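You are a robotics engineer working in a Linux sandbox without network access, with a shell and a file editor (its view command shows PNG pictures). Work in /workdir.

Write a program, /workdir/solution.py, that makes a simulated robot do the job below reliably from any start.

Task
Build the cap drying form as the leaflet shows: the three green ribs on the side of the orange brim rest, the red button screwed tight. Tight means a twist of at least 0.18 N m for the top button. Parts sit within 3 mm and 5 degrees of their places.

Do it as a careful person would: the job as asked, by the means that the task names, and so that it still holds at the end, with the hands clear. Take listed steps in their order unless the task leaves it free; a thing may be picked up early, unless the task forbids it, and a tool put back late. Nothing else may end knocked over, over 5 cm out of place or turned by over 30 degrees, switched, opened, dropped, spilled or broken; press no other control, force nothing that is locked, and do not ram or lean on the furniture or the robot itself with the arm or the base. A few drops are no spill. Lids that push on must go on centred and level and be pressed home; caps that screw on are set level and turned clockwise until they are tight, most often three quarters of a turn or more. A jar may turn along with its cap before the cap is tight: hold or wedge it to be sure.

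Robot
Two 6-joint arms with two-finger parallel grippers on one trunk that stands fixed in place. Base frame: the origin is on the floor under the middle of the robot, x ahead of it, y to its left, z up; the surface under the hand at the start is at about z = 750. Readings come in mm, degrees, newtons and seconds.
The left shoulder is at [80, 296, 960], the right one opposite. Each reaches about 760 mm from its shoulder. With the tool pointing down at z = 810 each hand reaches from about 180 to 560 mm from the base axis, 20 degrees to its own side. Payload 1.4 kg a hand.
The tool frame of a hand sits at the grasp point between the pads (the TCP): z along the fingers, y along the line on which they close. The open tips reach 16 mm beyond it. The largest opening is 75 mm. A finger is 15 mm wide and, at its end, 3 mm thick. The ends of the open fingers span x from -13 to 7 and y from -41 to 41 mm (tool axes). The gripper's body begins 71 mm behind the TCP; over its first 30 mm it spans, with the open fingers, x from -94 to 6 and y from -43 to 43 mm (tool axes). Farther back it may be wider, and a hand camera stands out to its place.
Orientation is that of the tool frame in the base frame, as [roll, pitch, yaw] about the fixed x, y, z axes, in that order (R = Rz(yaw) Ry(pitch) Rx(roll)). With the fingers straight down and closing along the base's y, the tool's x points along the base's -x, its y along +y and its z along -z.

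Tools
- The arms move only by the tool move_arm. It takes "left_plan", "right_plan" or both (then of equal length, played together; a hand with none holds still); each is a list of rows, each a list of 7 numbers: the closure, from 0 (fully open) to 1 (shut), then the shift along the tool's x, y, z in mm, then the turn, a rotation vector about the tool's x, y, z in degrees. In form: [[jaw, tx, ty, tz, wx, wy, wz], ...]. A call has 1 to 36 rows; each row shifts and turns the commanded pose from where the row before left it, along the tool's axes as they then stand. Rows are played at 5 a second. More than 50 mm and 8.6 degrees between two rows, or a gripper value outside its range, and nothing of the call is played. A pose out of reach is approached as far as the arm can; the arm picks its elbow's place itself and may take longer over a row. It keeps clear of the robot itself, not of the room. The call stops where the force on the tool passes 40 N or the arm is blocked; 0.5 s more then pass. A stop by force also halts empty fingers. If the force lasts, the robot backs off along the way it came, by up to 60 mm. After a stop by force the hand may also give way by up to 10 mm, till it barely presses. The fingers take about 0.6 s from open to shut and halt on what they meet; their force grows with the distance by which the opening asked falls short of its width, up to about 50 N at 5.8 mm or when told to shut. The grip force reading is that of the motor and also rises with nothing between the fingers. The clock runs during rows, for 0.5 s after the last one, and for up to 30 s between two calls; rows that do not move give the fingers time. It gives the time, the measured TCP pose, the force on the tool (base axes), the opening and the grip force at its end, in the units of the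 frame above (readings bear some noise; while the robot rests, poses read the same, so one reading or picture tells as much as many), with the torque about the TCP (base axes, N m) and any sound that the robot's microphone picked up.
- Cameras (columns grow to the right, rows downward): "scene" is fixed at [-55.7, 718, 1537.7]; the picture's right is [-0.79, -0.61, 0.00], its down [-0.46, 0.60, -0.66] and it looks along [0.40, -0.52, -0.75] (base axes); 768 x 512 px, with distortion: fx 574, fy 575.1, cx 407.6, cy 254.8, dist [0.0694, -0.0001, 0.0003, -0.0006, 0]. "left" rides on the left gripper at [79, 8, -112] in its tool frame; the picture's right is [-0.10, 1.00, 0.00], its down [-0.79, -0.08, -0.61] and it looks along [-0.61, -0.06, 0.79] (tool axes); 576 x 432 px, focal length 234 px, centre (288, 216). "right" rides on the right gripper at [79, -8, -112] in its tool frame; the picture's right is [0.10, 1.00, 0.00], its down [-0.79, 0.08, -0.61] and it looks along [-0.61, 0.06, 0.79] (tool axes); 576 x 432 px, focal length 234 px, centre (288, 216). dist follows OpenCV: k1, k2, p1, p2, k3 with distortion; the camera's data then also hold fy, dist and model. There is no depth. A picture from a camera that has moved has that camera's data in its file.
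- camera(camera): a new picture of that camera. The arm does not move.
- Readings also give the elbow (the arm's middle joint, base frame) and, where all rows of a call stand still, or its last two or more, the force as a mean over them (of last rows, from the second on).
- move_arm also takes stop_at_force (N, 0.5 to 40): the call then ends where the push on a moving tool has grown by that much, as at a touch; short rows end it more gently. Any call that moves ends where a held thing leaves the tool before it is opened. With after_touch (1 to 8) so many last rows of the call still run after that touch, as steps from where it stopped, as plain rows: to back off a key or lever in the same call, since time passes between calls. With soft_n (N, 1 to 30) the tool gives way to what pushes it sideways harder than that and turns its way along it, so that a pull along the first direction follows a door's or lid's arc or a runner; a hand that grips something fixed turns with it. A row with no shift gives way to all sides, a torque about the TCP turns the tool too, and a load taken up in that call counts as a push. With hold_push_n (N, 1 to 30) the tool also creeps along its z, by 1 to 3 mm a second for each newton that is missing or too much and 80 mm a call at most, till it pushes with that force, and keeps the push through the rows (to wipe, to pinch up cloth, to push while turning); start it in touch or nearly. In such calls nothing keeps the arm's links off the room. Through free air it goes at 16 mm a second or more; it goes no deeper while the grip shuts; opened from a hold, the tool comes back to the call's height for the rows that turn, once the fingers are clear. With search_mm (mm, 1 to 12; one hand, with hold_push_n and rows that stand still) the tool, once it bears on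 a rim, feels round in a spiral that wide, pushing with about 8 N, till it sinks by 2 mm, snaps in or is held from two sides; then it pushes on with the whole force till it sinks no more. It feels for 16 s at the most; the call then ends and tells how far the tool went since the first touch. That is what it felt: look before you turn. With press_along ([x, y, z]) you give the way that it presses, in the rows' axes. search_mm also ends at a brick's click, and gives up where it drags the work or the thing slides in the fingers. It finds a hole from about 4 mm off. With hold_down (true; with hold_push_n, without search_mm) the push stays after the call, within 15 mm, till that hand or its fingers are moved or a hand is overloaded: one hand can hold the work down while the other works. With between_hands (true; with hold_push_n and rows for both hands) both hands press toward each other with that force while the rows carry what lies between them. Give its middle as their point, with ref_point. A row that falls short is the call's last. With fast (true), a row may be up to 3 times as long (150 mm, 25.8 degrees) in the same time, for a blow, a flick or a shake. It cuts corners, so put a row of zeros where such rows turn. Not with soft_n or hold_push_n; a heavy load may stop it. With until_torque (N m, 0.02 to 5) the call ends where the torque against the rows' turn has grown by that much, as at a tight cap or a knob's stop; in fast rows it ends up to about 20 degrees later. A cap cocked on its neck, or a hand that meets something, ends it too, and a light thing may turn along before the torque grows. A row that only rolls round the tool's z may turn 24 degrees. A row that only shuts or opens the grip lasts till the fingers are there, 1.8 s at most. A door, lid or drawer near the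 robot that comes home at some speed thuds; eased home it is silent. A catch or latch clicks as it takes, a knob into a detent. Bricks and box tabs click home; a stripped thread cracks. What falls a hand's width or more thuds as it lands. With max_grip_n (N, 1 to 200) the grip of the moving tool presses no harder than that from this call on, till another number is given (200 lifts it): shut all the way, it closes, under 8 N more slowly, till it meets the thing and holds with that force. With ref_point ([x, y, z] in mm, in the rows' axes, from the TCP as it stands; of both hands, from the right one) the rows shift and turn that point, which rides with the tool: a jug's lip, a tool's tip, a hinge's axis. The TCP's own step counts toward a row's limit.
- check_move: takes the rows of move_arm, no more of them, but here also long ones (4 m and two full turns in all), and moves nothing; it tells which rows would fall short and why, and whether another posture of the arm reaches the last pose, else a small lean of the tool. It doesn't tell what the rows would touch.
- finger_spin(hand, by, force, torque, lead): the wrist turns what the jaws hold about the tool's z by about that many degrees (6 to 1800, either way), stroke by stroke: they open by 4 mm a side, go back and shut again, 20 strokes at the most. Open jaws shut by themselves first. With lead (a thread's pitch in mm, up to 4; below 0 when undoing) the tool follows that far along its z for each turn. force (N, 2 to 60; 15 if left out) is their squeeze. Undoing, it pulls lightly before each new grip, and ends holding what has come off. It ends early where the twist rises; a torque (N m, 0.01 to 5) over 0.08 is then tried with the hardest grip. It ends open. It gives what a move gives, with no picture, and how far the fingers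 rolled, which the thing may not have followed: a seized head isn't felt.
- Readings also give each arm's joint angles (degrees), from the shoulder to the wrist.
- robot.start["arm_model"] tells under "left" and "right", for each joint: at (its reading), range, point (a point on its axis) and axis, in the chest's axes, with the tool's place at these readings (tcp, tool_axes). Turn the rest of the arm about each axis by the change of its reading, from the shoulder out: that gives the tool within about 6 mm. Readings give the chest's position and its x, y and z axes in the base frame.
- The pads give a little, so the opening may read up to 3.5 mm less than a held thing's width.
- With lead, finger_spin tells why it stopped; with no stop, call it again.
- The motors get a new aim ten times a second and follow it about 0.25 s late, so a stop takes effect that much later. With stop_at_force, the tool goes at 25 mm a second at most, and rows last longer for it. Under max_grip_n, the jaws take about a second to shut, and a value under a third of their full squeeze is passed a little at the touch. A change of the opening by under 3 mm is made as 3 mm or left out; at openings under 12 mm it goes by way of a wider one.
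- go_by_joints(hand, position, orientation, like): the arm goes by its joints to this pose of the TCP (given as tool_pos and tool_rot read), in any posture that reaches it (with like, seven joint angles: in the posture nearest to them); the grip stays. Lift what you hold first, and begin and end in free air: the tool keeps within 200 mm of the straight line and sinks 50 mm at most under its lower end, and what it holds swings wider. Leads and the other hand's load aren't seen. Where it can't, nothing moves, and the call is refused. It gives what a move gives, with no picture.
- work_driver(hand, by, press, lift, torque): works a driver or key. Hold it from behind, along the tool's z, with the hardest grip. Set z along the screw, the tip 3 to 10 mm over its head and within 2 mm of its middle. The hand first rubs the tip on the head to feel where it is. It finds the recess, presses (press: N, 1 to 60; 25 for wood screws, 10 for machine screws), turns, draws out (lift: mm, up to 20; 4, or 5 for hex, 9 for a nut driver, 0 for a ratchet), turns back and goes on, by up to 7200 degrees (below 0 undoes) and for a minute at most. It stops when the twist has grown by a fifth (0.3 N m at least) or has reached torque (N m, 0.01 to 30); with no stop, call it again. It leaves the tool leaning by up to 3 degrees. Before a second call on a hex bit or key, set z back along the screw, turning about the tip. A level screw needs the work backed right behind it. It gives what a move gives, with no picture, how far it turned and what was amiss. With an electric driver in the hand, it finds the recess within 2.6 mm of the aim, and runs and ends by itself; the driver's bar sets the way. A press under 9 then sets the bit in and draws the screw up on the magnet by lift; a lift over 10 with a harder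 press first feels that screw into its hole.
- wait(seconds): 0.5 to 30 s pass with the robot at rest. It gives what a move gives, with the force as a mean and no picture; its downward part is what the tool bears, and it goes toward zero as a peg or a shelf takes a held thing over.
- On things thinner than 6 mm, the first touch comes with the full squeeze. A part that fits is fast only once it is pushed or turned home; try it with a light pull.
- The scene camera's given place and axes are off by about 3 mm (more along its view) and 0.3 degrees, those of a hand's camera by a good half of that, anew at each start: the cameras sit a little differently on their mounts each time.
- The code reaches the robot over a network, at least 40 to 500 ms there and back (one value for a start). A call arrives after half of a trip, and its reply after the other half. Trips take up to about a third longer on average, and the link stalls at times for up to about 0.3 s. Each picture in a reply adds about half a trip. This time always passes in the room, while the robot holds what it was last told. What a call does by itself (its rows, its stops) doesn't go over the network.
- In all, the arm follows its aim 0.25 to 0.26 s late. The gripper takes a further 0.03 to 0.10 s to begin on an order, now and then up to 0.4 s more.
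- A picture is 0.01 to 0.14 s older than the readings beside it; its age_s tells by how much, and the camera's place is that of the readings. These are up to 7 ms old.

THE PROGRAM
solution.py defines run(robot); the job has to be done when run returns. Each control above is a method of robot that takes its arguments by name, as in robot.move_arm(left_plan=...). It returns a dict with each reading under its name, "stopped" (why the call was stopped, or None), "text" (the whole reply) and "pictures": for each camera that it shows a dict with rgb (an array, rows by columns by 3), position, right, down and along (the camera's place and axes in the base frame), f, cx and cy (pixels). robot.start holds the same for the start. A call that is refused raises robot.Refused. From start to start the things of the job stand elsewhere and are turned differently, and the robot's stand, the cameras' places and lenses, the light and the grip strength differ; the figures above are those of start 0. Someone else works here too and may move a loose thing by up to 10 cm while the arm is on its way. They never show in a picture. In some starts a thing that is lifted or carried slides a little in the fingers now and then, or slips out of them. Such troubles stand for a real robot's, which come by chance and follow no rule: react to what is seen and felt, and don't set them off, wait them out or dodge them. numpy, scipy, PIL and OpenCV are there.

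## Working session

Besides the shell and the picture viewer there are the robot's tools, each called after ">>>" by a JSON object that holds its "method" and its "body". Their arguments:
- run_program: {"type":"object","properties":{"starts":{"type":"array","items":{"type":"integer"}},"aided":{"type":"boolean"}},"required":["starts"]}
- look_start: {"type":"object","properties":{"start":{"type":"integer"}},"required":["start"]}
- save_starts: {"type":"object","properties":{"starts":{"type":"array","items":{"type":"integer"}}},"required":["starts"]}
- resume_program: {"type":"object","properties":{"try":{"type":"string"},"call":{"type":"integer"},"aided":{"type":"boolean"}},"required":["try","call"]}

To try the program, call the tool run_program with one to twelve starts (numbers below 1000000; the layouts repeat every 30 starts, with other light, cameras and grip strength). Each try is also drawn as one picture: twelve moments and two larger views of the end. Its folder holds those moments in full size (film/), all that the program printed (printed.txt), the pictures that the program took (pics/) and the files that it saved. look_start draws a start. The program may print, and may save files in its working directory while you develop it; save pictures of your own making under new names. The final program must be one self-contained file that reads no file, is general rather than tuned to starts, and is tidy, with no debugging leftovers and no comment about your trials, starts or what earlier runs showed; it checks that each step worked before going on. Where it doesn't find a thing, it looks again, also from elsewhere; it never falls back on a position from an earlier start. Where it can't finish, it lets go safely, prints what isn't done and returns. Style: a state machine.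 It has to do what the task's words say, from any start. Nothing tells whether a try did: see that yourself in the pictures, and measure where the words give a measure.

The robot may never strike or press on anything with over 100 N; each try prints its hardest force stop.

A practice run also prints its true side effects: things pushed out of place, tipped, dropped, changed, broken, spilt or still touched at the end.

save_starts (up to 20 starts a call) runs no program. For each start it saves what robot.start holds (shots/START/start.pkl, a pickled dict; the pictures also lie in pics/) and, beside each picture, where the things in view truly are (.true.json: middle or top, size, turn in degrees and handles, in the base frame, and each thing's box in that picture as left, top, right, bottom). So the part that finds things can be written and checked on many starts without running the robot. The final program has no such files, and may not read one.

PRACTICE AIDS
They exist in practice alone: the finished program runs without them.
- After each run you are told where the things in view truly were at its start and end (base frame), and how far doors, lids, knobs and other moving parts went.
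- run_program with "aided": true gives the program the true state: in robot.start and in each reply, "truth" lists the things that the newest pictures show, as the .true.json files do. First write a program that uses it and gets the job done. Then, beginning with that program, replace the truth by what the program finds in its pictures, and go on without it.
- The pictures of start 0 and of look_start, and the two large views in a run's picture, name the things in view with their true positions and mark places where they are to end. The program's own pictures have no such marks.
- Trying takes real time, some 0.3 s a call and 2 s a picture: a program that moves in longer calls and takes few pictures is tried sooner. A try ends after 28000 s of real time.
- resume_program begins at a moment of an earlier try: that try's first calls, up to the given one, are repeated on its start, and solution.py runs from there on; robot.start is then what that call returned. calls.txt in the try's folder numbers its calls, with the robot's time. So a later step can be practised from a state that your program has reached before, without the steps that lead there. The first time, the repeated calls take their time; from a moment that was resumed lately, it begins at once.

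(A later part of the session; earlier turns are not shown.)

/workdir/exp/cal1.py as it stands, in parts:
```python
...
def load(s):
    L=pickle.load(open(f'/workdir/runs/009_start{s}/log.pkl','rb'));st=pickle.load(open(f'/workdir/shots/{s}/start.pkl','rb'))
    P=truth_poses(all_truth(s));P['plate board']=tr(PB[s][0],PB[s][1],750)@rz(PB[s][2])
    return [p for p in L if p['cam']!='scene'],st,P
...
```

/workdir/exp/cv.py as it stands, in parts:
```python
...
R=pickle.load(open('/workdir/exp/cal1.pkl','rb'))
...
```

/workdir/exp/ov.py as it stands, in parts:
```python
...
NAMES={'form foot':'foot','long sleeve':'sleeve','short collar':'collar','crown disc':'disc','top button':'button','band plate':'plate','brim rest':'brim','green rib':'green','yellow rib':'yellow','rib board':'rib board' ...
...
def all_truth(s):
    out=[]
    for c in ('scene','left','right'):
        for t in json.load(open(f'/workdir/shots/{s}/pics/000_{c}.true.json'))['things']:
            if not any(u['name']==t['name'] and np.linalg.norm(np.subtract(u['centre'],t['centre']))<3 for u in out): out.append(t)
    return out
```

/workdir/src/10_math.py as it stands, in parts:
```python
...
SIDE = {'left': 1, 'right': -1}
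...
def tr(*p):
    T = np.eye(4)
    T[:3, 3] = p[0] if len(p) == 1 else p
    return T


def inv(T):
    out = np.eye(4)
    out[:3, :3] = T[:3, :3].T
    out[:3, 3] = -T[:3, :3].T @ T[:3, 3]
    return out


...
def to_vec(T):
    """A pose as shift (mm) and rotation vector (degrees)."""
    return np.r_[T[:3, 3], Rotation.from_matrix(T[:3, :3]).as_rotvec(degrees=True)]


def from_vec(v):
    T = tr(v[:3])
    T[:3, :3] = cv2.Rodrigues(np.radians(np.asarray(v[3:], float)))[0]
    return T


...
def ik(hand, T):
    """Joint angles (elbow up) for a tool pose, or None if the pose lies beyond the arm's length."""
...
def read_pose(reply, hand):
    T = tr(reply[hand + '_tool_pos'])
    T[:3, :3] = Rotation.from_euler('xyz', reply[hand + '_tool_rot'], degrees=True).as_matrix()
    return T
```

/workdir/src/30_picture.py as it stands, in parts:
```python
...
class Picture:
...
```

```bash
cd /workdir; cat src/50_room.py src/60_arms.py exp/truth.py exp/e4.py exp/fake.py exp/ov.py exp/cv.py exp/arm2.py
```

```text
# ---------------------------------------------------------------- free room and paths

# Room that belongs to the leaflet, the cap box and the cleaning things, in the rib board's frame.
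KEEP_OUT = [Solid(np.vstack([box(-620, 0, 190, 500, 0, 1), box(-620, 0, 270, 500, 329, 330)])),
            Solid(box(-1000, -650, -40, 500, 0, 110)), Solid(box(125, 700, 40, 500, 0, 40)),
            Solid(box(290, 700, 40, 500, 0, 80)), Solid(box(100, 700, 330, 600, 0, 300))]
TABLE_Z = 750.0
TRAVEL_GAP = 28


@functools.lru_cache(maxsize=None)
def cloud_of(solid, step):
    return solid.cloud(step)


class Room:
    """What one arm, with what it carries, has to keep clear of."""

    def __init__(self, world, hand, ignore=(), width=None, load=None):
        self.world, self.hand = world, hand
        bodies = [(T, solid) for name, T, solid, _ in world.occluders()
                  if name not in ignore and world.holder(name) != hand]
        if 'rib board' in world.parent:
            bodies += [(world.pose('rib board'), solid) for solid in KEEP_OUT]
        self.planes = [solid.planes @ inv(T) for T, solid in bodies]
        corners = [apply(T, solid.corners) for T, solid in bodies]
        self.low, self.high = np.array([c.min(0) for c in corners]), np.array([c.max(0) for c in corners])
        self.links = [(k, cloud_of(solid, 30)) for k, solid in LINKS]
        if load is None:
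            load = [(name, inv(world.pose(hand)) @ world.pose(name)) for name in world.parent
                    if world.parent[name] == hand and name not in ignore]
        self.equip(world.width[hand] if width is None else width, load)

    def equip(self, width, load=()):
        """Sets the opening of the jaws, and the things in them as (name, pose in the tool's frame)."""
        parts = hand_solids(self.hand, width) + [(T, solid) for name, T in load for solid in shape_of(name).solids]
        self.cloud = np.vstack([apply(T, cloud_of(solid, 10)) for T, solid in parts])

    def points_gap(self, points, enough=60):
        gap = min(enough, points[:, 2].min() - TABLE_Z)
        apart = np.maximum(self.low - points.max(0), points.min(0) - self.high).max(1)
        for k in np.argsort(apart):
            if apart[k] >= gap:
                break
            reach = max(gap, 0)
            near = points[((points > self.low[k] - reach) & (points < self.high[k] + reach)).all(1)]
            if len(near):
                gap = min(gap, (near @ self.planes[k][:, :3].T + self.planes[k][:, 3]).max(1).min())
        return gap

    def tool_gap(self, T, enough=60):
        return self.points_gap(apply(T, self.cloud), enough)

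    def gap(self, q, enough=60):
        """The least distance from everything at these joint readings."""
        if joint_margin(q) < 0:
            return -99.0
        frames = self.world.true_chain(self.hand, q)
        gap = self.tool_gap(self.world.true_tool(self.hand, q), enough)
        return self.points_gap(np.vstack([apply(frames[k], cloud) for k, cloud in self.links]), gap)

    def between(self, a, b):
        """Joint readings on the way from a to b, close enough together for checking."""
        n = int(np.abs((b - a) * [1, 1, 1, 0.6, 0.5, 0.4]).max() / 1.5) + 1
        return [a + (b - a) * k / n for k in range(1, n + 1)]

    def path(self, start, goal):
        """Joint readings, closely spaced, that lead from start to goal well clear of everything; or None."""
        ends = [(fk(self.hand, q), self.gap(q)) for q in (start, goal)]

        def clear(q, slope):
            T = fk(self.hand, q)
            need = min([TRAVEL_GAP] + [gap - 2 + slope * np.linalg.norm(T[:3, 3] - E[:3, 3]) for E, gap in ends])
            return self.gap(q, need) >= need

        random = np.random.default_rng(0)
        for slope, count in ((0.25, 0), (0.2, 60), (0.08, 160)):
            nodes = [start, goal] + [q for q in self.waypoints(ends, count, random) if clear(q, slope)]
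            cost = np.linalg.norm((np.array(nodes)[:, None] - nodes) * [1, 1, 1, 0.6, 0.5, 0.4], axis=2) + 3
            checked = set()
            for _ in range(150):
                before = dijkstra(cost, indices=1, return_predecessors=True)[1]
                if before[0] < 0:
                    break
                route = [0]
                while route[-1] != 1:
                    route.append(before[route[-1]])
                legs = list(zip(route, route[1:]))
                for i, j in (leg for leg in legs if leg not in checked):
                    steps = self.between(nodes[i], nodes[j])
                    if not all(clear(q, slope) for q in steps[::4] + steps):
                        cost[i, j] = cost[j, i] = 0
                        break
                    checked.add((i, j))
                else:
                    return [q for i, j in legs for q in self.between(nodes[i], nodes[j])]
        return None

    def waypoints(self, ends, count, random):
        poses = []
        for T, _ in ends:
            for rise in (35, 80, 140, 200):
                poses += [tr(0, 0, rise) @ T @ ry(-tilt) for tilt in (0, 15, 30)]
            poses += [tr(0, 0, 0.5 * back) @ T @ tr(0, 0, -back) for back in (30, 70)]
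        for turn_ in range(-20, 71, 15):
            azimuth = -SIDE[self.hand] * turn_
            poses += [tool(arm_base(self.hand) + reach * unit(azimuth) + [0, 0, rise], azimuth, 35)
                      for reach in (300, 420) for rise in (60, 150)]
        for _ in range(count):
            poses.append(ends[random.integers(2)][0] @ from_vec(random.normal(0, [70, 70, 70, 20, 20, 30])))
        return [q for q in (ik(self.hand, T) for T in poses) if joint_margin(q) > 2]


# ---------------------------------------------------------------- moving the arms

DITHER = np.array([0.65, 1.7, -1.55, 1.3, 1.05, 1.05])
MAX_OPENING = 75.0


class Trouble(Exception):
    """A step didn't work."""


class Arms:
    """Plays tool poses as rows, and keeps track of the pose that each arm was last told."""

    def __init__(self, robot, world):
        self.robot, self.world, self.reply = robot, world, robot.start
        self.told = {hand: read_pose(robot.start, hand) for hand in SIDE}
        self.opening = {hand: MAX_OPENING for hand in SIDE}

    def play(self, hand, poses, **options):
        """Returns whether all poses were reached without a stop."""
        rows, last = [], self.told[hand]
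        for T in poses:
            step = to_vec(inv(last) @ T)
            n = int(max(np.linalg.norm(step[:3]) / 48, np.linalg.norm(step[3:]) / 8.3)) + 1
            rows += [blend(last, T, k / n) for k in range(1, n + 1)]
            last = T
        for first in range(0, len(rows), 36):
            part = [self.told[hand]] + rows[first:first + 36]
            plan = [[1 - self.opening[hand] / MAX_OPENING] + to_vec(inv(A) @ B).tolist() for A, B in zip(part, part[1:])]
            self.reply = self.robot.move_arm(**{hand + '_plan': plan}, **options)
            self.world.follow(self.reply)
            self.told[hand] = part[-1]
            if self.reply['stopped'] or 'out of reach' in self.reply['text']:
                self.told[hand] = read_pose(self.reply, hand)
                return False
        return True

    def travel(self, hand, goal, room=None):
        """Goes to these joint readings through free room, the more slowly the nearer it is to anything."""
        room = room or Room(self.world, hand)
        path = room.path(self.world.joints[hand], goal)
        if path is None:
            raise Trouble(f'no free way for the {hand} arm')
        poses, last = [], fk(hand, self.world.joints[hand])
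        for q, ahead in zip(path, path[1:]):
            step, pace = to_vec(inv(last) @ fk(hand, ahead)), np.clip(room.gap(q) / 50, 0.3, 1)
            if max(np.linalg.norm(step[:3]) / 42, np.linalg.norm(step[3:]) / 8) > pace:
                last = fk(hand, q)
                poses.append(last)
        return self.play(hand, poses + [fk(hand, goal)])

    def settle(self, hand, q):
        """Shakes the joints less and less round these readings, so that friction leaves them close to there."""
        swings = [0, 1, 1, -0.75, -0.75, 0.5, 0.5, -0.25, -0.25, 0]
        return self.play(hand, [fk(hand, q + DITHER * swing) for swing in swings])

NAMES={'form foot':'foot','long sleeve':'sleeve','short collar':'collar','crown disc':'disc','top button':'button','band plate':'plate','brim rest':'brim','green rib':'green','yellow rib':'yellow','rib board':'rib board','plate board':'plate board'}
def truth_poses(tt):
    out={};k=0
    for t in tt:
        n=NAMES.get(t['name'])
        if n is None or t['tilt']: continue
        T=tr(t['centre'][0],t['centre'][1],t['foot_top_z'][0])@rz(t['yaw'])
        if n in('green','yellow'): T=T@tr(-49.5,0,12);n=f'{n} {k}';k+=1
        if n=='brim': T=T@rz(-90)@tr(-62.5,0,0)
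        out[n]=T
    if 'rib board' not in out and 'green 0' in out and k==8: out['rib board']=out['green 0']@tr(99.5,142.5,-21)
    return out
import pickle
def run(robot):
    log=[]
    try: go(robot,log)
    finally: pickle.dump(log,open('log.pkl','wb'))
def go(robot,log):
    w=World(robot.start);tt=robot.start['truth'];P=truth_poses(tt)
    for n,T in P.items(): w.put(n,T,[1]*6)
    a=Arms(robot,w);rng=np.random.default_rng(int(robot.start['left_tool_pos'][0]*10))
    for h in SIDE:
        T=a.told[h];robot.go_by_joints(hand=h,position=T[:3,3].tolist(),orientation=Rotation.from_matrix(T[:3,:3]).as_euler('xyz',degrees=True).tolist())
    def snap(c,tag):
        r=robot.camera(camera=c);log.append(dict(cam=c,tag=tag,pic=r['pictures'][c],truth=r.get('truth'),told=dict(a.told),r={k:v for k,v in a.reply.items() if k not in('pictures','truth')}))
    park={h:ik(h,tool([250,430*SIDE[h],1050],30*SIDE[h],30)) for h in SIDE}
    for h in SIDE: a.travel(h,park[h])
    snap('scene','park')
    for h in SIDE:
        room=Room(w,h);n=0
        while n<34:
            names=['plate','brim','foot','foot','sleeve','green 1'] if h=='left' else ['foot','sleeve','collar','disc','button','green 0','yellow 4','yellow 6']
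            tgt=P.get(names[rng.integers(len(names))],P['foot'])[:3,3]+rng.normal(0,25,3)*[1,1,0]
            T=tool(tgt+[0,0,rng.uniform(50,230)],bearing(h,tgt)+rng.uniform(-100,100)*rng.uniform(.3,1),rng.uniform(-10,55));T[:3,3]=tgt+np.array([0,0,40])+(T[:3,:3]@[0,0,-1]*.6+[0,0,.4])*rng.uniform(20,220)
            q=ik(h,T)
            if joint_margin(q)<4 or room.gap(q)<32 or T[0,3]<200 or (T@[88,0,-124,1])[0]<170: continue
            try: ok=a.travel(h,q,room)
            except Trouble as e: print(e);continue
            if not ok: print('stop',a.reply['text'][:200])
            snap(h,'far');n+=1
            if n%11==0:
                for k in range(4):
                    a.settle(h,q+rng.normal(0,.3,6));snap(h,'settle')
                for k in range(4):
                    a.play(h,[tr(0,0,-3)@a.told[h]]);snap(h,'step')
        a.travel(h,park[h])
import pickle,json,time,sys
exec(open('/workdir/solution.py').read())
class Fake:
    Refused=RuntimeError
    def __init__(s,k):
        s.start=pickle.load(open(f'/workdir/shots/{k}/start.pkl','rb'));s.start['truth']=json.load(open(f'/workdir/shots/{k}/pics/000_scene.true.json'))['things'];s.r=dict(s.start);s.rows=0
    def go_by_joints(s,**k): return s.r
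    def camera(s,camera): return dict(pictures=s.start['pictures'])
    def move_arm(s,**k):
        for h in SIDE:
            T=read_pose(s.r,h)
            for row in k.get(h+'_plan',[]):
                assert np.linalg.norm(row[1:4])<50 and np.linalg.norm(row[4:])<8.6;T=T@from_vec(row[1:]);s.rows+=1
            s.r[h+'_tool_pos']=T[:3,3];s.r[h+'_tool_rot']=Rotation.from_matrix(T[:3,:3]).as_euler('xyz',degrees=True)
        s.r['stopped']=None;s.r['text']='';return s.r
import os;os.chdir('/tmp')
for k in map(int,sys.argv[1:]):
    f=Fake(k);t=time.time();run(f);print(k,f.rows,time.time()-t)
import sys;sys.path.insert(0,'/workdir/exp')
import pickle,json
from mont import *
for f in ('src/00_head.py','src/10_math.py','src/20_shapes.py','src/25_robot_body.py','exp/geo.py'): exec(open('/workdir/'+f).read())
np.set_printoptions(precision=2,suppress=True,linewidth=200)
from base import camT,proj
for f in ('src/30_picture.py','src/40_world.py','src/50_room.py'): exec(open('/workdir/'+f).read())
NAMES={'form foot':'foot','long sleeve':'sleeve','short collar':'collar','crown disc':'disc','top button':'button','band plate':'plate','brim rest':'brim','green rib':'green','yellow rib':'yellow','rib board':'rib board','plate board':'plate board'}
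def truth_poses(tt):
    out={};k=0
    for t in tt:
        n=NAMES.get(t['name'])
        if n is None or t['tilt']: continue
        T=tr(t['centre'][0],t['centre'][1],t['foot_top_z'][0])@rz(t['yaw'])
        if n in('green','yellow'): T=T@tr(-G['rmid'],0,G['tab_h']+1);n=f'{n} {k}';k+=1
        if n=='brim': T=T@rz(-90)@tr(-62.5,0,0)
        out[n]=T
    return out
def set_table(w,pic):
    C=w.camera(pic)[0];f=w.pose('foot')[:3,3];P=np.array([[x,y,750] for x in np.arange(f[0]-100,f[0]+150,10) for y in np.arange(f[1]-110,f[1]+110,10) if np.hypot(x-f[0],y-f[1])>90]);sh=np.ones(len(P),bool)
    for o,F,s,m in w.occluders():
        e=apply(inv(F),C[:3,3])
        if s.distance(e[None])[0]>5: sh&=~s.hides(e,apply(inv(F),P),4)
    px=pic.project(apply(inv(C),P));sh&=pic.inside(px)
    return np.median(pic.sample(pic.raw,px[sh][:,None])[:,0],0) if sh.sum()>10 else None
def draw(w,pic,names,f=2,solids=False):
    im=cv2.resize(bright(pic.raw),None,fx=f,fy=f,interpolation=cv2.INTER_CUBIC);C=w.camera(pic)[0];oc=w.occluders()
    for n in names:
        e=w.edges(n,pic,C,oc)
        if len(e.index)==0: continue
        off,q=pic.measure(e,np.zeros(2),1.0)
        for p,o,qq in zip(e.pixel,off,q):
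            cv2.circle(im,tuple(np.int32(((p+.5)*f-.5)*8)),8,(0,255,0) if abs(o)<.8 and qq>.2 else (255,0,0),-1,cv2.LINE_AA,3)
    if solids:
        for o,F,s,m in oc:
            X=apply(inv(C)@F,s.corners)
            if o in SIDE and X[:,2].min()>10: cv2.polylines(im,[cv2.convexHull(np.int32((pic.project(X)+.5)*f))],True,(0,255,255),1)
    return im
def all_truth(s):
    out=[]
    for c in ('scene','left','right'):
        for t in json.load(open(f'/workdir/shots/{s}/pics/000_{c}.true.json'))['things']:
            if not any(u['name']==t['name'] and np.linalg.norm(np.subtract(u['centre'],t['centre']))<3 for u in out): out.append(t)
    return out
__name__='x';exec(open('/workdir/exp/cal1.py').read())
R=pickle.load(open('/workdir/exp/cal1.pkl','rb'))
def posed(s,i,D={}):
    if s not in D: D[s]=load(s)
    L,st,P=D[s];P=R.get(('P',s),P);p=L[i];w,pic=world_for(st,p,P);pic.balance(R[s][i]['tc']);h=p['cam']
    w.x[w.block[h+' drift']]=to_vec(inv(w.pose(h))@R[s][i]['C']@inv(w.mount[h]));return w,pic
def zoom(w,pic,n,size=480):
    e=w.edges(n,pic,w.camera(pic)[0],w.occluders());lo=np.maximum(e.pixel.min(0)-12,0);hi=e.pixel.max(0)+12;f=min(6,size/(hi-lo).max())
    im=draw(w,pic,[n],f);return im[int(lo[1]*f):int(hi[1]*f),int(lo[0]*f):int(hi[0]*f)][:size,:size]
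exec(open('/workdir/exp/ov.py').read())
from scipy.optimize import least_squares
data=pickle.load(open('/workdir/exp/armdata.pkl','rb'))
MASS=[(1,1.0,[0,0,132]),(2,1.0,[120,0,50]),(3,.45,[20,0,-50]),(4,.4,[0,0,0]),(5,.7,[-5,0,-70])]
def grav(h,q):
    F=chain(h,q);ax=joint_axes(h,F);t=np.zeros(6)
    for k,m,c in MASS:
        p=apply(F[k],c)
        for j in range(k+1): t[j]+=np.cross(p-F[j][:3,3],[0,0,-9.81*m])@ax[j]/1000
    return t
def fit(h,mount,rows,terms,verbose=True):
    B=[np.concatenate([t(h,r) for t in terms],1) for r in rows];n=B[0].shape[1];W=[np.linalg.cholesky(np.linalg.inv(r['cov']+np.diag([.1]*3+[.03]*3)**2+np.diag([.5]*3+[.1]*3)**2)).T for r in rows]
    def err(x): return np.array([to_vec(inv(from_vec(x[n+6:n+12]*0)@tr(x[n+6:n+9])@fk(h,r['q']+b@x[:n])@mount@from_vec(x[n:n+6]))@r['C']) for r,b in zip(rows,B)])
    f=lambda x:np.r_[np.concatenate([w@e for w,e in zip(W,err(x))]),x[:n]/5,x[n:n+3]/2,x[n+3:n+6]/.3,x[n+6:n+9]/12.,x[n+9:]]
    x=least_squares(f,np.zeros(n+12),loss='soft_l1',f_scale=2).x;E=err(x)
    if verbose: print(h,len(rows),'rms',1.48*np.median(abs(E),0),'\n  ',x[:n],'mount',x[n:n+6],x[n+6:n+9])
    return x,E
I6=np.eye(6)
off=lambda h,r:I6
gr=lambda h,r:np.diag(grav(h,r['q']))[:,1:]
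gsign=lambda h,r:np.diag(np.tanh(grav(h,r['q'])/.1))[:,1:]
lag=lambda h,r:np.diag(r['qc']-r['q'])
lin=lambda h,r:np.diag((r['q']-[20,20,90,60,90,0])/57.3)
if __name__=='__main__':
  for nm,terms in (('off',[off]),('off+gr',[off,gr]),('off+gr+lag',[off,gr,lag]),('off+gr+lin',[off,gr,lin])):
    print(nm)
    for (s,h),(m,rows) in list(data.items())[:4]: fit(h,m,rows,terms)
```

View /workdir/start0/pics/000_scene.png

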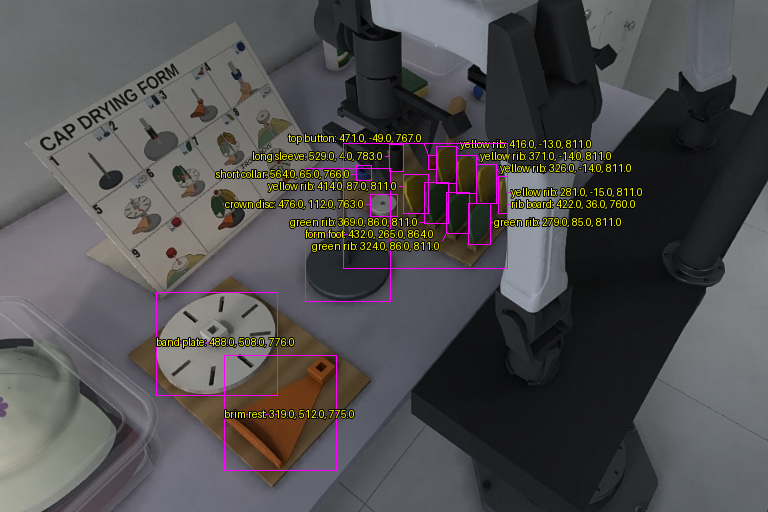

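```bash
cd /workdir; export OMP_NUM_THREADS=1 OPENBLAS_NUM_THREADS=1; ls v | head -50; ls runs/008_start1 runs/008_start1/pics | head -80; cat > exp/lay.py <<'E'
exec(open('/workdir/exp/ov.py').read())
for s in range(30):
    tt=all_truth(s);o={}
    for t in tt:
        n=NAMES.get(t['name'])
        if n and n not in o: o[n]=t
    def f(n,yw=False):
        if n not in o: return n[:3]+' ---'
        t=o[n];c=t['centre']
        return '%s %d,%d'%(n[:3],c[0],c[1])+(' %d'%t['yaw'] if yw else '')
    print(s,f('foot',1),f('plate',1),f('brim',1),f('rib board',1),f('sleeve'),f('collar'),f('disc'),f('button'),sep=' | ')
print(json.dumps(all_truth(0))[:1500])
E
python3 exp/lay.py
```

```text
a.png
b.png
m0.png
m1.png
m2.png
runs/008_start1:
calls.txt
film
film.png
log.pkl
pics
printed.txt
solution.py

runs/008_start1/pics:
000_left.json
000_left.png
000_right.json
000_right.png
000_scene.json
000_scene.png
069_right.json
069_right.png
075_right.json
075_right.png
077_right.json
077_right.png
078_scene.json
078_scene.png
080_right.json
080_right.png
081_scene.json
081_scene.png
083_left.json
083_left.png
084_right.json
084_right.png
086_left.json
086_left.png
087_right.json
087_right.png
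090_left.json
090_left.png
091_right.json
091_right.png
093_left.json
093_left.png
094_right.json
094_right.png
100_right.json
100_right.png
107_left.json
107_left.png
108_right.json
108_right.png
111_left.json
111_left.png
112_right.json
112_right.png
114_left.json
114_left.png
115_right.json
115_right.png
120_right.json
120_right.png
125_right.json
125_right.png
127_right.json
127_right.png
131_left.json
131_left.png
132_right.json
132_right.png
134_left.json
134_left.png
135_right.json
135_right.png
143_right.json
143_right.png
148_right.json
148_right.png
150_right.json
150_right.png
154_left.json
154_left.png
0 | foo 432,265 105 | pla 488,508 -91 | bri 319,512 179 | rib 422,36 -89 | sle 529,4 | col 564,65 | dis 476,112 | but 471,-49
1 | foo 480,56 16 | pla 504,288 -88 | bri 335,284 -178 | rib 460,-170 -90 | sle 592,-176 | col 542,-251 | dis 501,-87 | but 603,-252
2 | foo 475,77 -89 | pla 613,303 -91 | bri 444,306 179 | rib 527,-158 -92 | sle 571,-213 | col 633,-95 | dis 630,-190 | but 666,-245
3 | foo 328,127 -61 | pla 447,369 -90 | bri 240,406 15 | rib 360,-120 -90 | sle 503,-38 | col 453,-208 | dis 440,-139 | but 394,-61
4 | foo 464,122 -133 | pla 534,358 -90 | bri 365,381 180 | rib 460,-120 -90 | sle 612,-183 | col 628,-113 | dis 544,-47 | but 517,-179
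5 | foo 529,275 116 | pla 505,502 -88 | bri 335,483 11 | rib --- | sle 527,36 | col 608,93 | dis 540,105 | but 577,-28
6 | foo 521,74 90 | pla 504,316 -7 | bri 315,283 -171 | rib 410,-170 -90 | sle 472,-143 | col 579,-97 | dis 569,-213 | but 443,-202
7 | foo 479,74 160 | pla 548,319 -86 | bri 379,310 -176 | rib 460,-170 -90 | sle 520,-92 | col 504,-245 | dis 527,-178 | but 617,-106
8 | foo 430,216 84 | pla 561,451 -89 | bri 386,494 2 | rib --- | sle 603,62 | col 578,-74 | dis 546,31 | but 492,-84
9 | foo 594,67 -99 | pla 576,302 -90 | bri 407,304 180 | rib 510,-170 -90 | sle 556,-233 | col 547,-176 | dis 615,-198 | but 585,-125
10 | foo 509,208 57 | pla 533,469 -89 | bri 326,566 32 | rib 460,-20 -90 | sle 608,-54 | col 581,-106 | dis 529,10 | but 491,-106
11 | foo 422,173 -125 | pla 517,419 -88 | bri 320,414 118 | rib 460,-64 -86 | sle 496,-129 | col 598,-66 | dis 528,-38 | but 608,-135
12 | foo 373,254 91 | pla 470,505 -90 | bri 311,442 -180 | rib 411,39 -88 | sle 479,85 | col 554,100 | dis 485,1 | but 556,-1
13 | foo 531,240 -178 | pla 519,515 -83 | bri 334,514 179 | rib --- | sle 513,68 | col 601,49 | dis 563,-4 | but 493,-8
14 | foo 475,121 -179 | pla 489,349 -72 | bri 301,322 175 | rib 410,-120 -90 | sle 553,-38 | col 453,-211 | dis 559,-169 | but 468,-90
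15 | foo 441,209 -142 | pla 552,481 90 | bri 359,470 -164 | rib 460,-20 -90 | sle 545,39 | col 603,6 | dis 565,-48 | but 507,-29
16 | foo 559,81 -102 | pla 530,301 -92 | bri 325,313 48 | rib 460,-170 -90 | sle 577,-93 | col 603,-144 | dis 604,-232 | but 508,-186
17 | foo 555,190 7 | pla 529,450 -90 | bri 319,529 140 | rib --- | sle 502,15 | col 550,44 | dis 610,-52 | but 517,-101
18 | foo 475,261 -68 | pla 533,522 -90 | bri 364,523 -180 | rib --- | sle 590,2 | col 557,106 | dis 522,-10 | but 615,45
19 | foo 481,114 77 | pla 477,364 -90 | bri 308,364 -180 | rib 408,-113 -92 | sle 441,-105 | col 502,-84 | dis 512,-144 | but 549,-199
20 | foo 481,71 -78 | pla 544,315 -91 | bri 375,318 179 | rib 467,-164 -92 | sle 616,-97 | col 530,-121 | dis 537,-191 | but 609,-165
21 | foo 412,66 -30 | pla 553,312 -88 | bri 357,267 114 | rib 460,-170 -90 | sle 502,-251 | col 603,-144 | dis 586,-231 | but 546,-113
22 | foo 384,123 -110 | pla 440,368 -89 | bri 271,366 -179 | rib 360,-120 -90 | sle 503,-38 | col 444,-176 | dis 438,-78 | but 515,-185
23 | foo 436,249 -80 | pla 476,505 -94 | bri 287,595 163 | rib --- | sle 566,28 | col 470,74 | dis 453,-23 | but 561,99
24 | foo 453,52 107 | pla 555,303 -90 | bri 366,255 98 | rib 460,-170 -90 | sle 494,-162 | col 603,-144 | dis 605,-219 | but 549,-109
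25 | foo 470,126 99 | pla 552,366 -93 | bri 374,363 174 | rib 457,-118 -93 | sle 603,-43 | col 540,-71 | dis 596,-152 | but 479,-210
26 | foo 410,229 163 | pla 490,454 -94 | bri 321,467 176 | rib --- | sle 558,13 | col 471,37 | dis 488,-38 | but 429,-19
27 | foo 460,142 102 | pla 417,352 -89 | bri 250,372 174 | rib 360,-120 -90 | sle 503,-38 | col 440,-207 | dis 477,-96 | but 408,-57
28 | foo 366,97 -158 | pla 400,336 -90 | bri 232,337 180 | rib 360,-120 -90 | sle 447,-51 | col 519,-118 | dis 435,-117 | but 427,-204
29 | foo 393,116 -100 | pla 429,350 -90 | bri 245,281 87 | rib 360,-120 -90 | sle 461,-43 | col 519,-90 | dis 503,-161 | but 397,-72
[{"name": "form foot", "centre": [432.0, 265.0, 864.0], "size": [150.0, 150.0, 227.0], "yaw": 105.0, "tilt": 0, "foot_top_z": [750.0, 977.0], "box": [305, 168, 390, 301]}, {"name": "long sleeve", "centre": [529.0, 4.0, 783.0], "size": [28.0, 27.0, 50.0], "yaw": -164.0, "tilt": 0, "foot_top_z": [758.0, 808.0], "box": [389, 144, 403, 171]}, {"name": "brim rest", "centre": [319.0, 512.0, 775.0], "size": [112.0, 153.0, 34.0], "yaw": 179.0, "tilt": 0, "foot_top_z": [758.0, 792.0], "box": [224, 355, 336, 470]}, {"name": "short collar", "centre": [564.0, 65.0, 766.0], "size": [32.0, 30.0, 16.0], "yaw": -89.0, "tilt": 0, "foot_top_z": [758.0, 774.0], "box": [356, 165, 371, 180]}, {"name": "band plate", "centre": [488.0, 508.0, 776.0], "size": [178.0, 178.0, 36.0], "yaw": -91.0, "tilt": 0, "foot_top_z": [758.0, 794.0], "box": [156, 292, 277, 395]}, {"name": "crown disc", "centre": [476.0, 112.0, 763.0], "size": [52.0, 51.0, 10.0], "yaw": -1.0, "tilt": 0, "foot_top_z": [758.0, 768.0], "box": [370, 194, 397, 216]}, {"name": "green rib", "centre": [279.0, 85.0, 811.0], "size": [71.0, 6.0, 104.0], "yaw": -89.0, "tilt": 0, "foot_top_z": [759.0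, 863.0], "box": [468, 203, 490, 244]}, {"name": "green rib", "centre": [324.0, 86.0, 811.0], "size": [71.0, 6.0, 104.0], "yaw": -89.0, "tilt": 0, "foot_top_z": [759.0, 863.0], "box": [446, 192, 469, 233]}, {"name": "green rib", "centre": [369.0, 86.0, 811.0], "size": [71.0, 6.0, 104.0], "yaw": -89.0, "tilt": 0, "foot_top_z": [759.0, 863.0], "box": [4
```

```bash
cd /workdir; cat exp/e3.py | head -80; cat exp/mont.py; cat exp/cal1.py
```

```text
def run(robot):
    a=R(robot)
    try: go(a,robot)
    finally: a.save()
def go(a,robot):
    L='left';Rr='right'
    tt=robot.start['truth']
    def c(n,i=0): return np.array(find(tt,n,i)['centre'])
    def az(h,p): return np.degrees(np.arctan2(p[1]-300*SIDE[h],p[0]-60))
    def fine(h,T,n=2):
        qd=ik(h,T);d=np.array([.3,.8,.7,.6,.4,.5])
        for i in range(n):
            e=qd-ik(h,a.T(h));qc=ik(h,a.cmd[h])
            qc=np.where(abs(e)>0.15,qd+d*np.sign(e),qc);a.play(h,[fk(h,qc)]*2)
    a.sync(L);a.sync(Rr)
    a.line(L,tool([330,330,1040],0,30))
    a.line(L,tool([430,420,960],15,30))
    q0=ik(L,a.cmd[L]);q=q0.copy()
    for s in [-2]+[0.25]*14+[-0.25]*14:
        q=q+s;a.play(L,[fk(L,q)])
    a.play(L,[fk(L,q)]*10)
    rng=np.random.default_rng(0)
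    amp=np.array([.5,1.3,-1.2,1.0,.8,.8])*1.3
    for i in range(8):
        q=q0+rng.normal(0,.5,6);n=8
        a.play(L,[fk(L,q)]+[fk(L,q+amp*(1-k//2/(n/2))*(-1)**(k//2)) for k in range(n)]+[fk(L,q)])
    for i in range(8):
        q=q0+rng.normal(0,.5,6);n=10
        a.play(L,[fk(L,q)]+[fk(L,q+amp*(1-k/n)*(-1)**k) for k in range(n)]+[fk(L,q)])
    a.log.append(None)
    # observer
    OBS=tool([330,140,960],-75,45)
    a.line(L,tool([330,300,1040],-20,30));a.line(L,OBS)
    h=Rr
    def show(tag,ps):
        for p,azm,t in ps:
            a.line(h,tool(p,azm,t));a.pic(L,tag);a.pic(h,tag)
    # rib
    p=c('green rib',0)+[0,12,35]
    a.line(h,tool(p+[0,0,100],90,0));a.pic(h,'ribpre');a.grip(h,0.55)
    T=tool(p,90,0);a.line(h,T,step=20);fine(h,T);a.pic(h,'ribat');a.grip(h,1,3,max_grip_n=25);a.pic(h,'ribgrip');a.pic('scene','ribgrip');print('rib',a.r['right_gripper_width'])
    a.line(h,tool(p+[0,0,130],90,0),step=15);a.pic(h,'ribup');a.pic('scene','ribup')
    show('rib',[([300,-10,990],40,10),([330,20,1000],15,20),([330,20,1040],15,40),([320,30,1000],60,20)])
    a.line(h,tool(p+[0,0,130],90,0));a.line(h,tool(p+[0,0,25],90,0));fine(h,tool(p+[0,0,25],90,0));a.pic(h,'ribback');a.line(h,T,step=5);a.grip(h,0.5,3)
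    a.line(h,tool(p+[0,0,130],90,0));a.grip(h,0)
    show('gripper',[([330,20,900],15,10),([300,20,900],50,10),([300,0,900],-30,10)])
    a.line(h,tool([330,-100,980],15,20))
    for n,dz in (('long sleeve',15),('short collar',5),('top button',5)):
        p=c(n)+[0,0,dz];T=tool(p,az(h,p),25)
        a.line(h,tr(0,0,170)@T);a.line(h,tr(0,0,50)@T);a.pic(h,n+'pre');a.line(h,T,step=15);fine(h,T);a.pic(h,n+'at');a.grip(h,1,3);a.pic(h,n+'grip');print(n,a.r['right_gripper_width'])
        a.line(h,tr(0,0,190)@T)
        show(n,[([345,40,1010],45,25),([345,40,1040],60,70)])
        a.line(h,tr(0,0,190)@T);a.line(h,tr(0,0,3)@T);a.grip(h,0,3);a.line(h,tr(0,0,170)@T)
import cv2, numpy as np
def bright(im):
    im=im.astype(np.float32);return np.clip(255*(im/np.percentile(im,99.5))**0.75,0,255).astype(np.uint8)
def mont(ims,cols,path,labels=None):
    h=max(i.shape[0] for i in ims);w=max(i.shape[1] for i in ims);rows=(len(ims)+cols-1)//cols
    o=np.zeros((rows*h,cols*w,3),np.uint8)
    for k,i in enumerate(ims):
        y,x=k//cols*h,k%cols*w;o[y:y+i.shape[0],x:x+i.shape[1]]=i
        if labels: cv2.putText(o,str(labels[k]),(x+4,y+16),0,0.55,(255,255,0),1)
    cv2.imwrite(path,o[:,:,::-1])
def crop(im,x0,y0,x1,y1,f): return cv2.resize(im[y0:y1,x0:x1],None,fx=f,fy=f,interpolation=cv2.INTER_CUBIC)
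exec(open('/workdir/exp/ov.py').read());exec(open('/workdir/exp/truth.py').read())
from multiprocessing import Pool
cv2.setNumThreads(1)
PB={1:(435,286,-88),12:(401,505,-90),22:(371,367,-89),9:(507,302,-90)}
def load(s):
    L=pickle.load(open(f'/workdir/runs/009_start{s}/log.pkl','rb'));st=pickle.load(open(f'/workdir/shots/{s}/start.pkl','rb'))
    P=truth_poses(all_truth(s));P['plate board']=tr(PB[s][0],PB[s][1],750)@rz(PB[s][2])
    return [p for p in L if p['cam']!='scene'],st,P
def world_for(st,p,P,spread=[.3,.3,.1,.1,.1,.3]):
    w=World(st);w.follow(p['r']);pic=Picture(p['cam'],p['pic']);w.joints[p['cam']]=ik(p['cam'],pic.given@inv(w.mount[p['cam']]))
    for n,T in P.items(): w.put(n,T,spread)
    return w,pic
def one(s):
    L,st,P=load(s);out=[]
    tc={}
    for h in SIDE:
        cs=[set_table(*world_for(st,p,P)) for p in L if p['cam']==h];cs=np.array([c for c in cs if c is not None]);tc[h]=np.median(cs,0);print(s,h,tc[h],cs.std(0))
    for p in L:
        w,pic=world_for(st,p,P);pic.balance(tc[p['cam']]);C=w.camera(pic)[0];oc=w.occluders()
        cnt={n:len(w.edges(n,pic,C,oc).index)*(2 if n in('brim','plate') else 1 if n in('foot',) else .5 if 'board' in n else .3) for n in P}
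        sc={n:w.match(pic,n) for n in sorted(P,key=lambda n:-cnt[n])}
        out.append(dict(C=w.camera(pic)[0],sc=sc,tc=tc[p['cam']],doubt=np.sqrt(np.diag(w.P)[w.block[p['cam']+' drift']]),drift=w.x[w.block[p['cam']+' drift']].copy()))
    return out
if __name__=='__main__':
    with Pool(2) as pool: R=dict(zip(PB,pool.map(one,PB)))
    pickle.dump(R,open('/workdir/exp/cal1.pkl','wb'))
    for s in R:
        for n in R[s][0]['sc']:
            v=[r['sc'][n] for r in R[s] if r['sc'][n] is not None];print(n,len(v),np.round(np.percentile(v,[10,50]),2),end='; ')
        print()
    for r in R[1][::4]: print(r['drift'],r['doubt'])
```

```bash
cd /workdir; export OMP_NUM_THREADS=1 OPENBLAS_NUM_THREADS=1; cat > exp/t2.py <<'E'
exec(open('/workdir/exp/cv.py').read())
for s in (1,9):
    L,st,P=load(s)
    if s==1: print({k:v for k,v in L[5]['r'].items() if k.startswith('left') or k in('clock',)});print({k:v for k,v in L[5]['pic'].items() if k!='rgb'})
    for h in SIDE:
        idx=[i for i,p in enumerate(L) if p['cam']==h]
        M=[inv(read_pose(L[i]['r'],h))@Picture(h,L[i]['pic']).given for i in idx]
        V=np.array([to_vec(inv(M[0])@m) for m in M]);tags=np.array([L[i]['tag'] for i in idx])
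        m=M[0]@from_vec(np.median(V,0));m0=inv(read_pose(st,h))@Picture(h,st['pictures'][h]).given
        print(s,h,'start mount off',to_vec(inv(m)@m0),'pos',m[:3,3])
        for t in('far','settle','step'): print('  ',t,V[tags==t].std(0))
        A=[];B=[]
        for i,j in zip(idx,idx[1:]):
            if L[j]['tag']!='far' and max(R[s][j]['doubt'][:3])<1:
                d=inv(R[s][i]['C'])@R[s][j]['C'];k=tr(0,0,220)
                A.append(to_vec(inv(k)@inv(d)@inv(read_pose(L[i]['r'],h)@m)@read_pose(L[j]['r'],h)@m@k));B.append(to_vec(inv(k)@inv(d)@inv(Picture(h,L[i]['pic']).given)@Picture(h,L[j]['pic']).given@k))
        if A: print('   reply',len(A),1.48*np.median(np.abs(A),0),' given',1.48*np.median(np.abs(B),0))
E
python3 exp/t2.py
```

```text
{'clock': 24.5, 'left_tool_pos': [362.1, -34.2, 914.8], 'left_tool_rot': [179.6, 46.2, 145.8], 'left_force': [-0.9, 2.9, -0.3], 'left_torque': [0.03, 0.07, -0.04], 'left_gripper_width': 75.0, 'left_finger_force': 0.0, 'left_joint angles': [51.4, 13.5, 0.0, 114.3, 7.4, 102.7, 12.1], 'left_elbow': [110.9, 235.9, 1217.0], "left joints allow a turn about the tool's z of": [130.0, -100.0]}
{'position': array([252. ,  47.2, 935.6]), 'right': array([0.61, 0.79, 0.07]), 'down': array([ 0.04, -0.12,  0.99]), 'along': array([ 0.79, -0.6 , -0.11]), 'f': 233.6, 'cx': 288.0, 'cy': 216.0, 'age_s': 0.034}
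1 left start mount off [ 0.63 -0.81 -0.05  0.08 -0.07 -0.03] pos [  79.43    6.36 -113.02]
   far [0.67 0.4  0.69 0.07 0.05 0.05]
   settle [0.38 0.32 1.26 0.06 0.07 0.03]
   step [0.34 0.27 1.16 0.06 0.02 0.04]
1 right start mount off [ 0.66  0.69 -0.41  0.02 -0.11 -0.04] pos [  78.35   -8.12 -111.86]
   far [0.58 0.28 0.31 0.07 0.07 0.05]
   settle [0.33 0.24 0.13 0.04 0.04 0.03]
   step [0.33 0.24 0.15 0.05 0.05 0.02]
9 left start mount off [ 0.12  0.11  0.36 -0.01 -0.09 -0.06] pos [  79.02    8.59 -112.68]
   far [0.34 0.41 0.6  0.06 0.05 0.06]
   settle [0.78 0.4  0.6  0.07 0.04 0.09]
   step [0.59 0.3  0.58 0.03 0.04 0.05]
9 right start mount off [-0.01 -0.07 -0.11  0.05 -0.06 -0.05] pos [  79.35   -8.05 -112.67]
   far [0.45 0.23 0.23 0.03 0.05 0.03]
   settle [0.31 0.14 0.15 0.04 0.04 0.02]
   step [0.39 0.21 0.25 0.03 0.03 0.04]
```

```bash
cd /workdir; export OMP_NUM_THREADS=1 OPENBLAS_NUM_THREADS=1; cat > exp/t2.py <<'E'
exec(open('/workdir/exp/cv.py').read())
A=[];B=[]
for s in (1,9,12,22):
    L,st,P=load(s)
    for h in SIDE:
        idx=[i for i,p in enumerate(L) if p['cam']==h]
        M=[inv(read_pose(L[i]['r'],h))@Picture(h,L[i]['pic']).given for i in idx]
        V=np.array([to_vec(inv(M[0])@m) for m in M]);m=M[0]@from_vec(np.median(V,0))
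        for i,j in zip(idx,idx[1:]):
            if L[j]['tag']!='far':
                d=inv(R[s][i]['C'])@R[s][j]['C'];k=tr(0,0,250)
                A.append(to_vec(inv(k)@inv(d)@inv(read_pose(L[i]['r'],h)@m)@read_pose(L[j]['r'],h)@m@k));B.append(to_vec(inv(k)@inv(d)@inv(Picture(h,L[i]['pic']).given)@Picture(h,L[j]['pic']).given@k))
        if s==1 and h=='left':
            for i in idx[10:19]: print(L[i]['tag'],to_vec(read_pose(L[i]['r'],h)@m@inv(Picture(h,L[i]['pic']).given))[3:],(read_pose(L[i]['r'],h)@m-Picture(h,L[i]['pic']).given)[:3,3],ik(h,read_pose(L[i]['r'],h))-np.array(L[i]['r'][h+'_joint angles'])[[0,1,3,4,5,6]],ik(h,Picture(h,L[i]['pic']).given@inv(m))-ik(h,read_pose(L[i]['r'],h)))
print('   reply',len(A),1.48*np.median(np.abs(A),0),' given',1.48*np.median(np.abs(B),0))
E
python3 exp/t2.py
```

```text
far [ 0.09 -0.04 -0.09] [0.44 0.63 0.13] [-0.01 -0.01 -0.    0.02  0.    0.01] [ 0.05 -0.1   0.17 -0.13 -0.08  0.19]
settle [ 0.07 -0.05  0.12] [-0.33  2.2  -0.09] [-0.03 -0.03  0.09 -0.12 -0.01  0.09] [ 0.29 -0.06  0.06 -0.1  -0.06  0.22]
settle [ 0.09  0.07 -0.05] [0.26 1.45 0.01] [-0.03  0.1  -0.15  0.09  0.   -0.09] [ 0.16 -0.23  0.34 -0.36 -0.1   0.29]
settle [ 0.07  0.06 -0.11] [ 0.16  1.3  -0.  ] [ 0.01  0.08 -0.15  0.19  0.02 -0.13] [ 0.15 -0.19  0.28 -0.38 -0.09  0.36]
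settle [ 0.   -0.02  0.07] [-0.33  1.95 -0.35] [ 0.01 -0.01  0.07 -0.08 -0.06  0.01] [ 0.27 -0.09  0.05 -0.14 -0.    0.29]
step [ 0.01 -0.09 -0.  ] [ 0.09  1.26 -0.02] [-0.04 -0.08  0.08 -0.1  -0.07 -0.01] [ 0.17 -0.06  0.09 -0.1   0.    0.24]
step [ 0.02 -0.05  0.01] [-0.05  1.46 -0.13] [ 0.01 -0.02  0.07 -0.06 -0.07  0.06] [ 0.2  -0.07  0.08 -0.12 -0.01  0.25]
step [-0.   -0.    0.03] [ 0.25  1.36 -0.13] [ 0.02  0.05  0.    0.03 -0.07 -0.02] [ 0.18 -0.17  0.25 -0.21 -0.    0.21]
step [-0.    0.   -0.03] [ 0.21  1.55 -0.39] [ 0.01 -0.03  0.    0.01 -0.08 -0.02] [ 0.21 -0.2   0.23 -0.25 -0.    0.32]
   reply 192 [0.55 0.43 0.41 0.05 0.08 0.06]  given [0.46 0.29 0.35 0.04 0.06 0.04]
```

```bash
cd /workdir; cat exp/e2.py | head -60; sed -n 1,200p exp/ba.py | head -50; cat runs/006_start4/printed.txt | head -40
```

```text
def run(robot):
    a=R(robot);L='left';Rr='right'
    tt=robot.start['truth']
    def c(n,i=0): return np.array(find(tt,n,i)['centre'])
    def az(h,p): return np.degrees(np.arctan2(p[1]-300*SIDE[h],p[0]-60))
    def show(tag):
        r=a.r;print(tag,r['left_tool_pos'],r['left_tool_rot'],r.get('left_mean force'),r['left_torque'],r['left_gripper_width'],r['left_finger_force'])
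    def tru():
        a.pic('scene');f=find(a.truth,'form foot');print('   ',f['centre'],f['yaw'],f['tilt'])
    a.sync(L)
    p=c('form foot');p[2]=915;azi=find(tt,'form foot')['yaw']
    azi=az(L,p)+(azi-az(L,p)+45)%90-45;print(azi)
    T=tool(p,azi,40)
    a.line(L,tr(0,0,60)@T@tr(60,0,-50));a.line(L,T@tr(30,0,-30));a.pic(L,'pre');a.line(L,T);a.pic(L,'at');a.grip(L,0,3);show('at')
    a.grip(L,1,4);show('grip');a.pic(L,'grip');tru()
    for i in range(6):
        a.line(L,tr(0,0,8)@a.cmd[L]);a.grip(L,1,3);show('lift');tru()
    a.line(L,tr(-110,0,0)@a.cmd[L],step=10);a.grip(L,1,3);show('moved');tru()
    c0=a.cmd[L][:3,3].copy()
    a.line(L,tool(c0,azi+45,40),turn=4);a.grip(L,1,3);show('turned');tru()
    a.line(L,tr(0,0,-48)@a.cmd[L],step=5);a.grip(L,1,3);show('down');tru()
    a.line(L,tool(a.cmd[L][:3,3],azi+80,40),turn=4);a.grip(L,1,3);show('slid');tru()
    a.grip(L,0,3);a.line(L,a.cmd[L]@tr(40,0,-50));tru()
    a.save()
exec(open('/workdir/exp/cv.py').read())
__name__='__main__'
FIX={'top','sl_h','co_h','di_h','bu_h','pl_h','bl','bw','hl','hw','hh','rowx','rowy','hoff','rmid','tab0','tab1','tab_h','post','lip1','bx0'}-{'top','lip1','bl','bw','sl_h','co_h','di_h','bu_h','pl_h'}
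K=[k for k in G if k not in FIX];G0=dict(G)
D={s:load(s) for s in PB};names=list(D[1][2])
for s in PB: R.setdefault(('P',s),dict(D[s][2]))
def derivs():
    base=make(G);out={n:np.zeros((len(base[n].points),3,len(K))) for n in base}
    for j,k in enumerate(K):
        for eps in (1e-4,-1e-4):
            S=make({**G,k:G[k]+eps})
            if all(len(S[n].points)==len(base[n].points) for n in S): break
        for n in S:
            if len(S[n].points)==len(base[n].points): out[n][:,:,j]=(S[n].points-base[n].points)/eps
    return base,out
NG=len(K)+len(PAINTS)
def work(arg):
    s,spread=arg;L=D[s][0];N=NG+6*len(names);H=np.zeros((N,N));b=np.zeros(N);back=[];stat={}
    for i,p in enumerate(L):
        w,pic=posed(s,i);C=w.camera(pic)[0];oc=w.occluders();Js=[];Jc=[];rs=[];ws=[];tot=[]
        for m,n in enumerate(names):
            e=w.edges(n,pic,C,oc)
            if len(e.index)<12: continue
            off,q=pic.measure(e,np.zeros(2),spread);T=w.pose(n);key=n if n in SHAPES else n.split()[0]
            J=np.zeros((len(off),N));J[:,:len(K)]=np.einsum('ij,ijk->ik',e.jacobian[:,:3]@T[:3,:3],DER[key][e.index])
            J[np.arange(len(off)),len(K)+e.paint]=e.bounding;off=off-BIAS[e.paint]*e.bounding
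            J[:,NG+6*m:NG+6*m+6]=e.jacobian@spatial(T)
            dist=np.linalg.norm(e.world-C[:3,3],axis=1)
            wt=q/(1+(off/(.6*spread))**2)**2/.4**2*np.clip(260/dist,0,1)**2;wt/=1+wt.sum()*.16/60
            sc=np.minimum(q/.25,1)*np.exp(-.5*(off/.7)**2);tot.append(sc)
            if dist.mean()<330: stat.setdefault(key,[]).append(sc.mean())
            Js.append(J);Jc.append(-e.jacobian@spatial(C));rs.append(off);ws.append(wt)
        if not rs: back.append(None);continue
        J,A,r,wt=map(np.concatenate,(Js,Jc,rs,ws));quality=np.concatenate(tot).mean()
        Hc=A.T@(wt[:,None]*A)+np.diag([.02]*3+[.3]*3);X=A.T@(wt[:,None]*J);bc=A.T@(wt*r);Hi=np.linalg.inv(Hc)
        if quality>.5: H+=J.T@(wt[:,None]*J)-X.T@Hi@X;b+=J.T@(wt*r)-X.T@Hi@bc
        back.append((Hi@bc,Hi@X*(quality>.5),Hi,quality))
    return H,b,back,stat
BIAS=R.get('bias',np.zeros(len(PAINTS)))
for it,spread in enumerate(map(float,sys.argv[1:])):
    SHAPES,DER=derivs()
    with Pool(2) as pool: res=pool.map(work,[(s,spread) for s in PB])
    n6=6*len(names);N=NG+4*n6;H=np.zeros((N,N));b=np.zeros(N)
    for j,k in enumerate(K): sg=.15 if k in('sl_h','co_h','di_h','bu_h','pl_h','post','top') else 2;H[j,j]+=1/sg**2;b[j]+=(G0[k]-G[k])/sg**2 if sg<1 else 0
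    for j in range(len(K),NG): H[j,j]+=1/.1**2;b[j]-=BIAS[j-len(K)]/.1**2
    for a,(s,r) in enumerate(zip(PB,res)):
        I=np.r_[:NG,NG+a*n6+np.arange(n6)];H[np.ix_(I,I)]+=r[0];b[I]+=r[1]
        for m,n in enumerate(names):
            sg=np.array([.3,.3,.05,.05,.05,.3]);
            if n[:2] in('gr','ye'): sg=np.array([.4,.3,.2,.3,.2,.3])
-43.0
at [459.0, 123.9, 915.6] [-179.9, 39.7, 136.8] [-1.41, 1.12, -0.13] [0.0, 0.0, -0.08] 75.0 0.1
grip [461.8, 123.0, 915.5] [179.9, 39.9, 136.9] [-1.87, 0.36, 0.16] [0.02, -0.24, 0.13] 12.0 56.9
    [464.0, 122.0, 864.0] -133.0 0
lift [461.8, 123.2, 915.9] [179.9, 39.8, 136.9] [-0.34, -0.37, -5.75] [-0.14, -0.33, 0.12] 12.0 57.2
    [464.0, 122.0, 864.0] -133.0 0
lift [460.9, 124.1, 916.3] [179.8, 39.1, 136.5] [0.88, -1.42, -8.79] [-0.03, -0.17, 0.01] 12.0 56.9
    [463.0, 122.0, 864.0] -134.0 0
lift [457.7, 126.0, 916.8] [179.7, 37.7, 135.6] [0.73, -1.31, -11.32] [-0.09, -0.27, -0.12] 12.0 57.3
    [459.0, 124.0, 864.0] -135.0 0
lift [454.2, 127.7, 917.2] [179.7, 36.3, 135.5] [0.15, -1.6, -12.61] [0.09, -0.48, -0.16] 12.0 57.2
    [455.0, 125.0, 864.0] -135.0 0
lift [449.7, 130.9, 918.1] [180.0, 34.6, 135.6] [-0.15, -1.09, -14.15] [0.12, -0.44, -0.19] 12.0 56.8
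    [451.0, 128.0, 864.0] -135.0 0
lift [444.1, 134.6, 918.9] [-179.6, 32.6, 135.9] [-0.9, -0.89, -16.19] [0.08, -0.44, -0.15] 12.0 56.7
    [445.0, 132.0, 864.0] -135.0 1
moved [341.3, 143.6, 918.6] [179.5, 30.7, 138.6] [4.45, 0.59, -15.74] [-0.15, -0.41, 0.15] 12.0 56.9
    [343.0, 143.0, 864.0] -131.0 0
turned [315.0, 126.7, 920.8] [178.6, 28.7, 177.8] [-3.57, 0.81, -15.11] [-0.42, 0.06, -0.11] 12.0 57.2
    [313.0, 126.0, 865.0] -93.0 2
down [315.2, 127.1, 918.5] [179.0, 31.4, 177.8] [-11.88, 2.37, 16.89] [-0.09, 0.45, -0.07] 12.0 56.7
    [313.0, 126.0, 865.0] -93.0 2
slid [340.8, 106.5, 919.0] [-179.1, 36.5, -146.0] [-5.1, -4.94, 4.54] [0.59, 0.32, 0.16] 12.0 56.5
    [338.0, 105.0, 866.0] -57.0 2
    [335.0, 102.0, 864.0] -57.0 0
```

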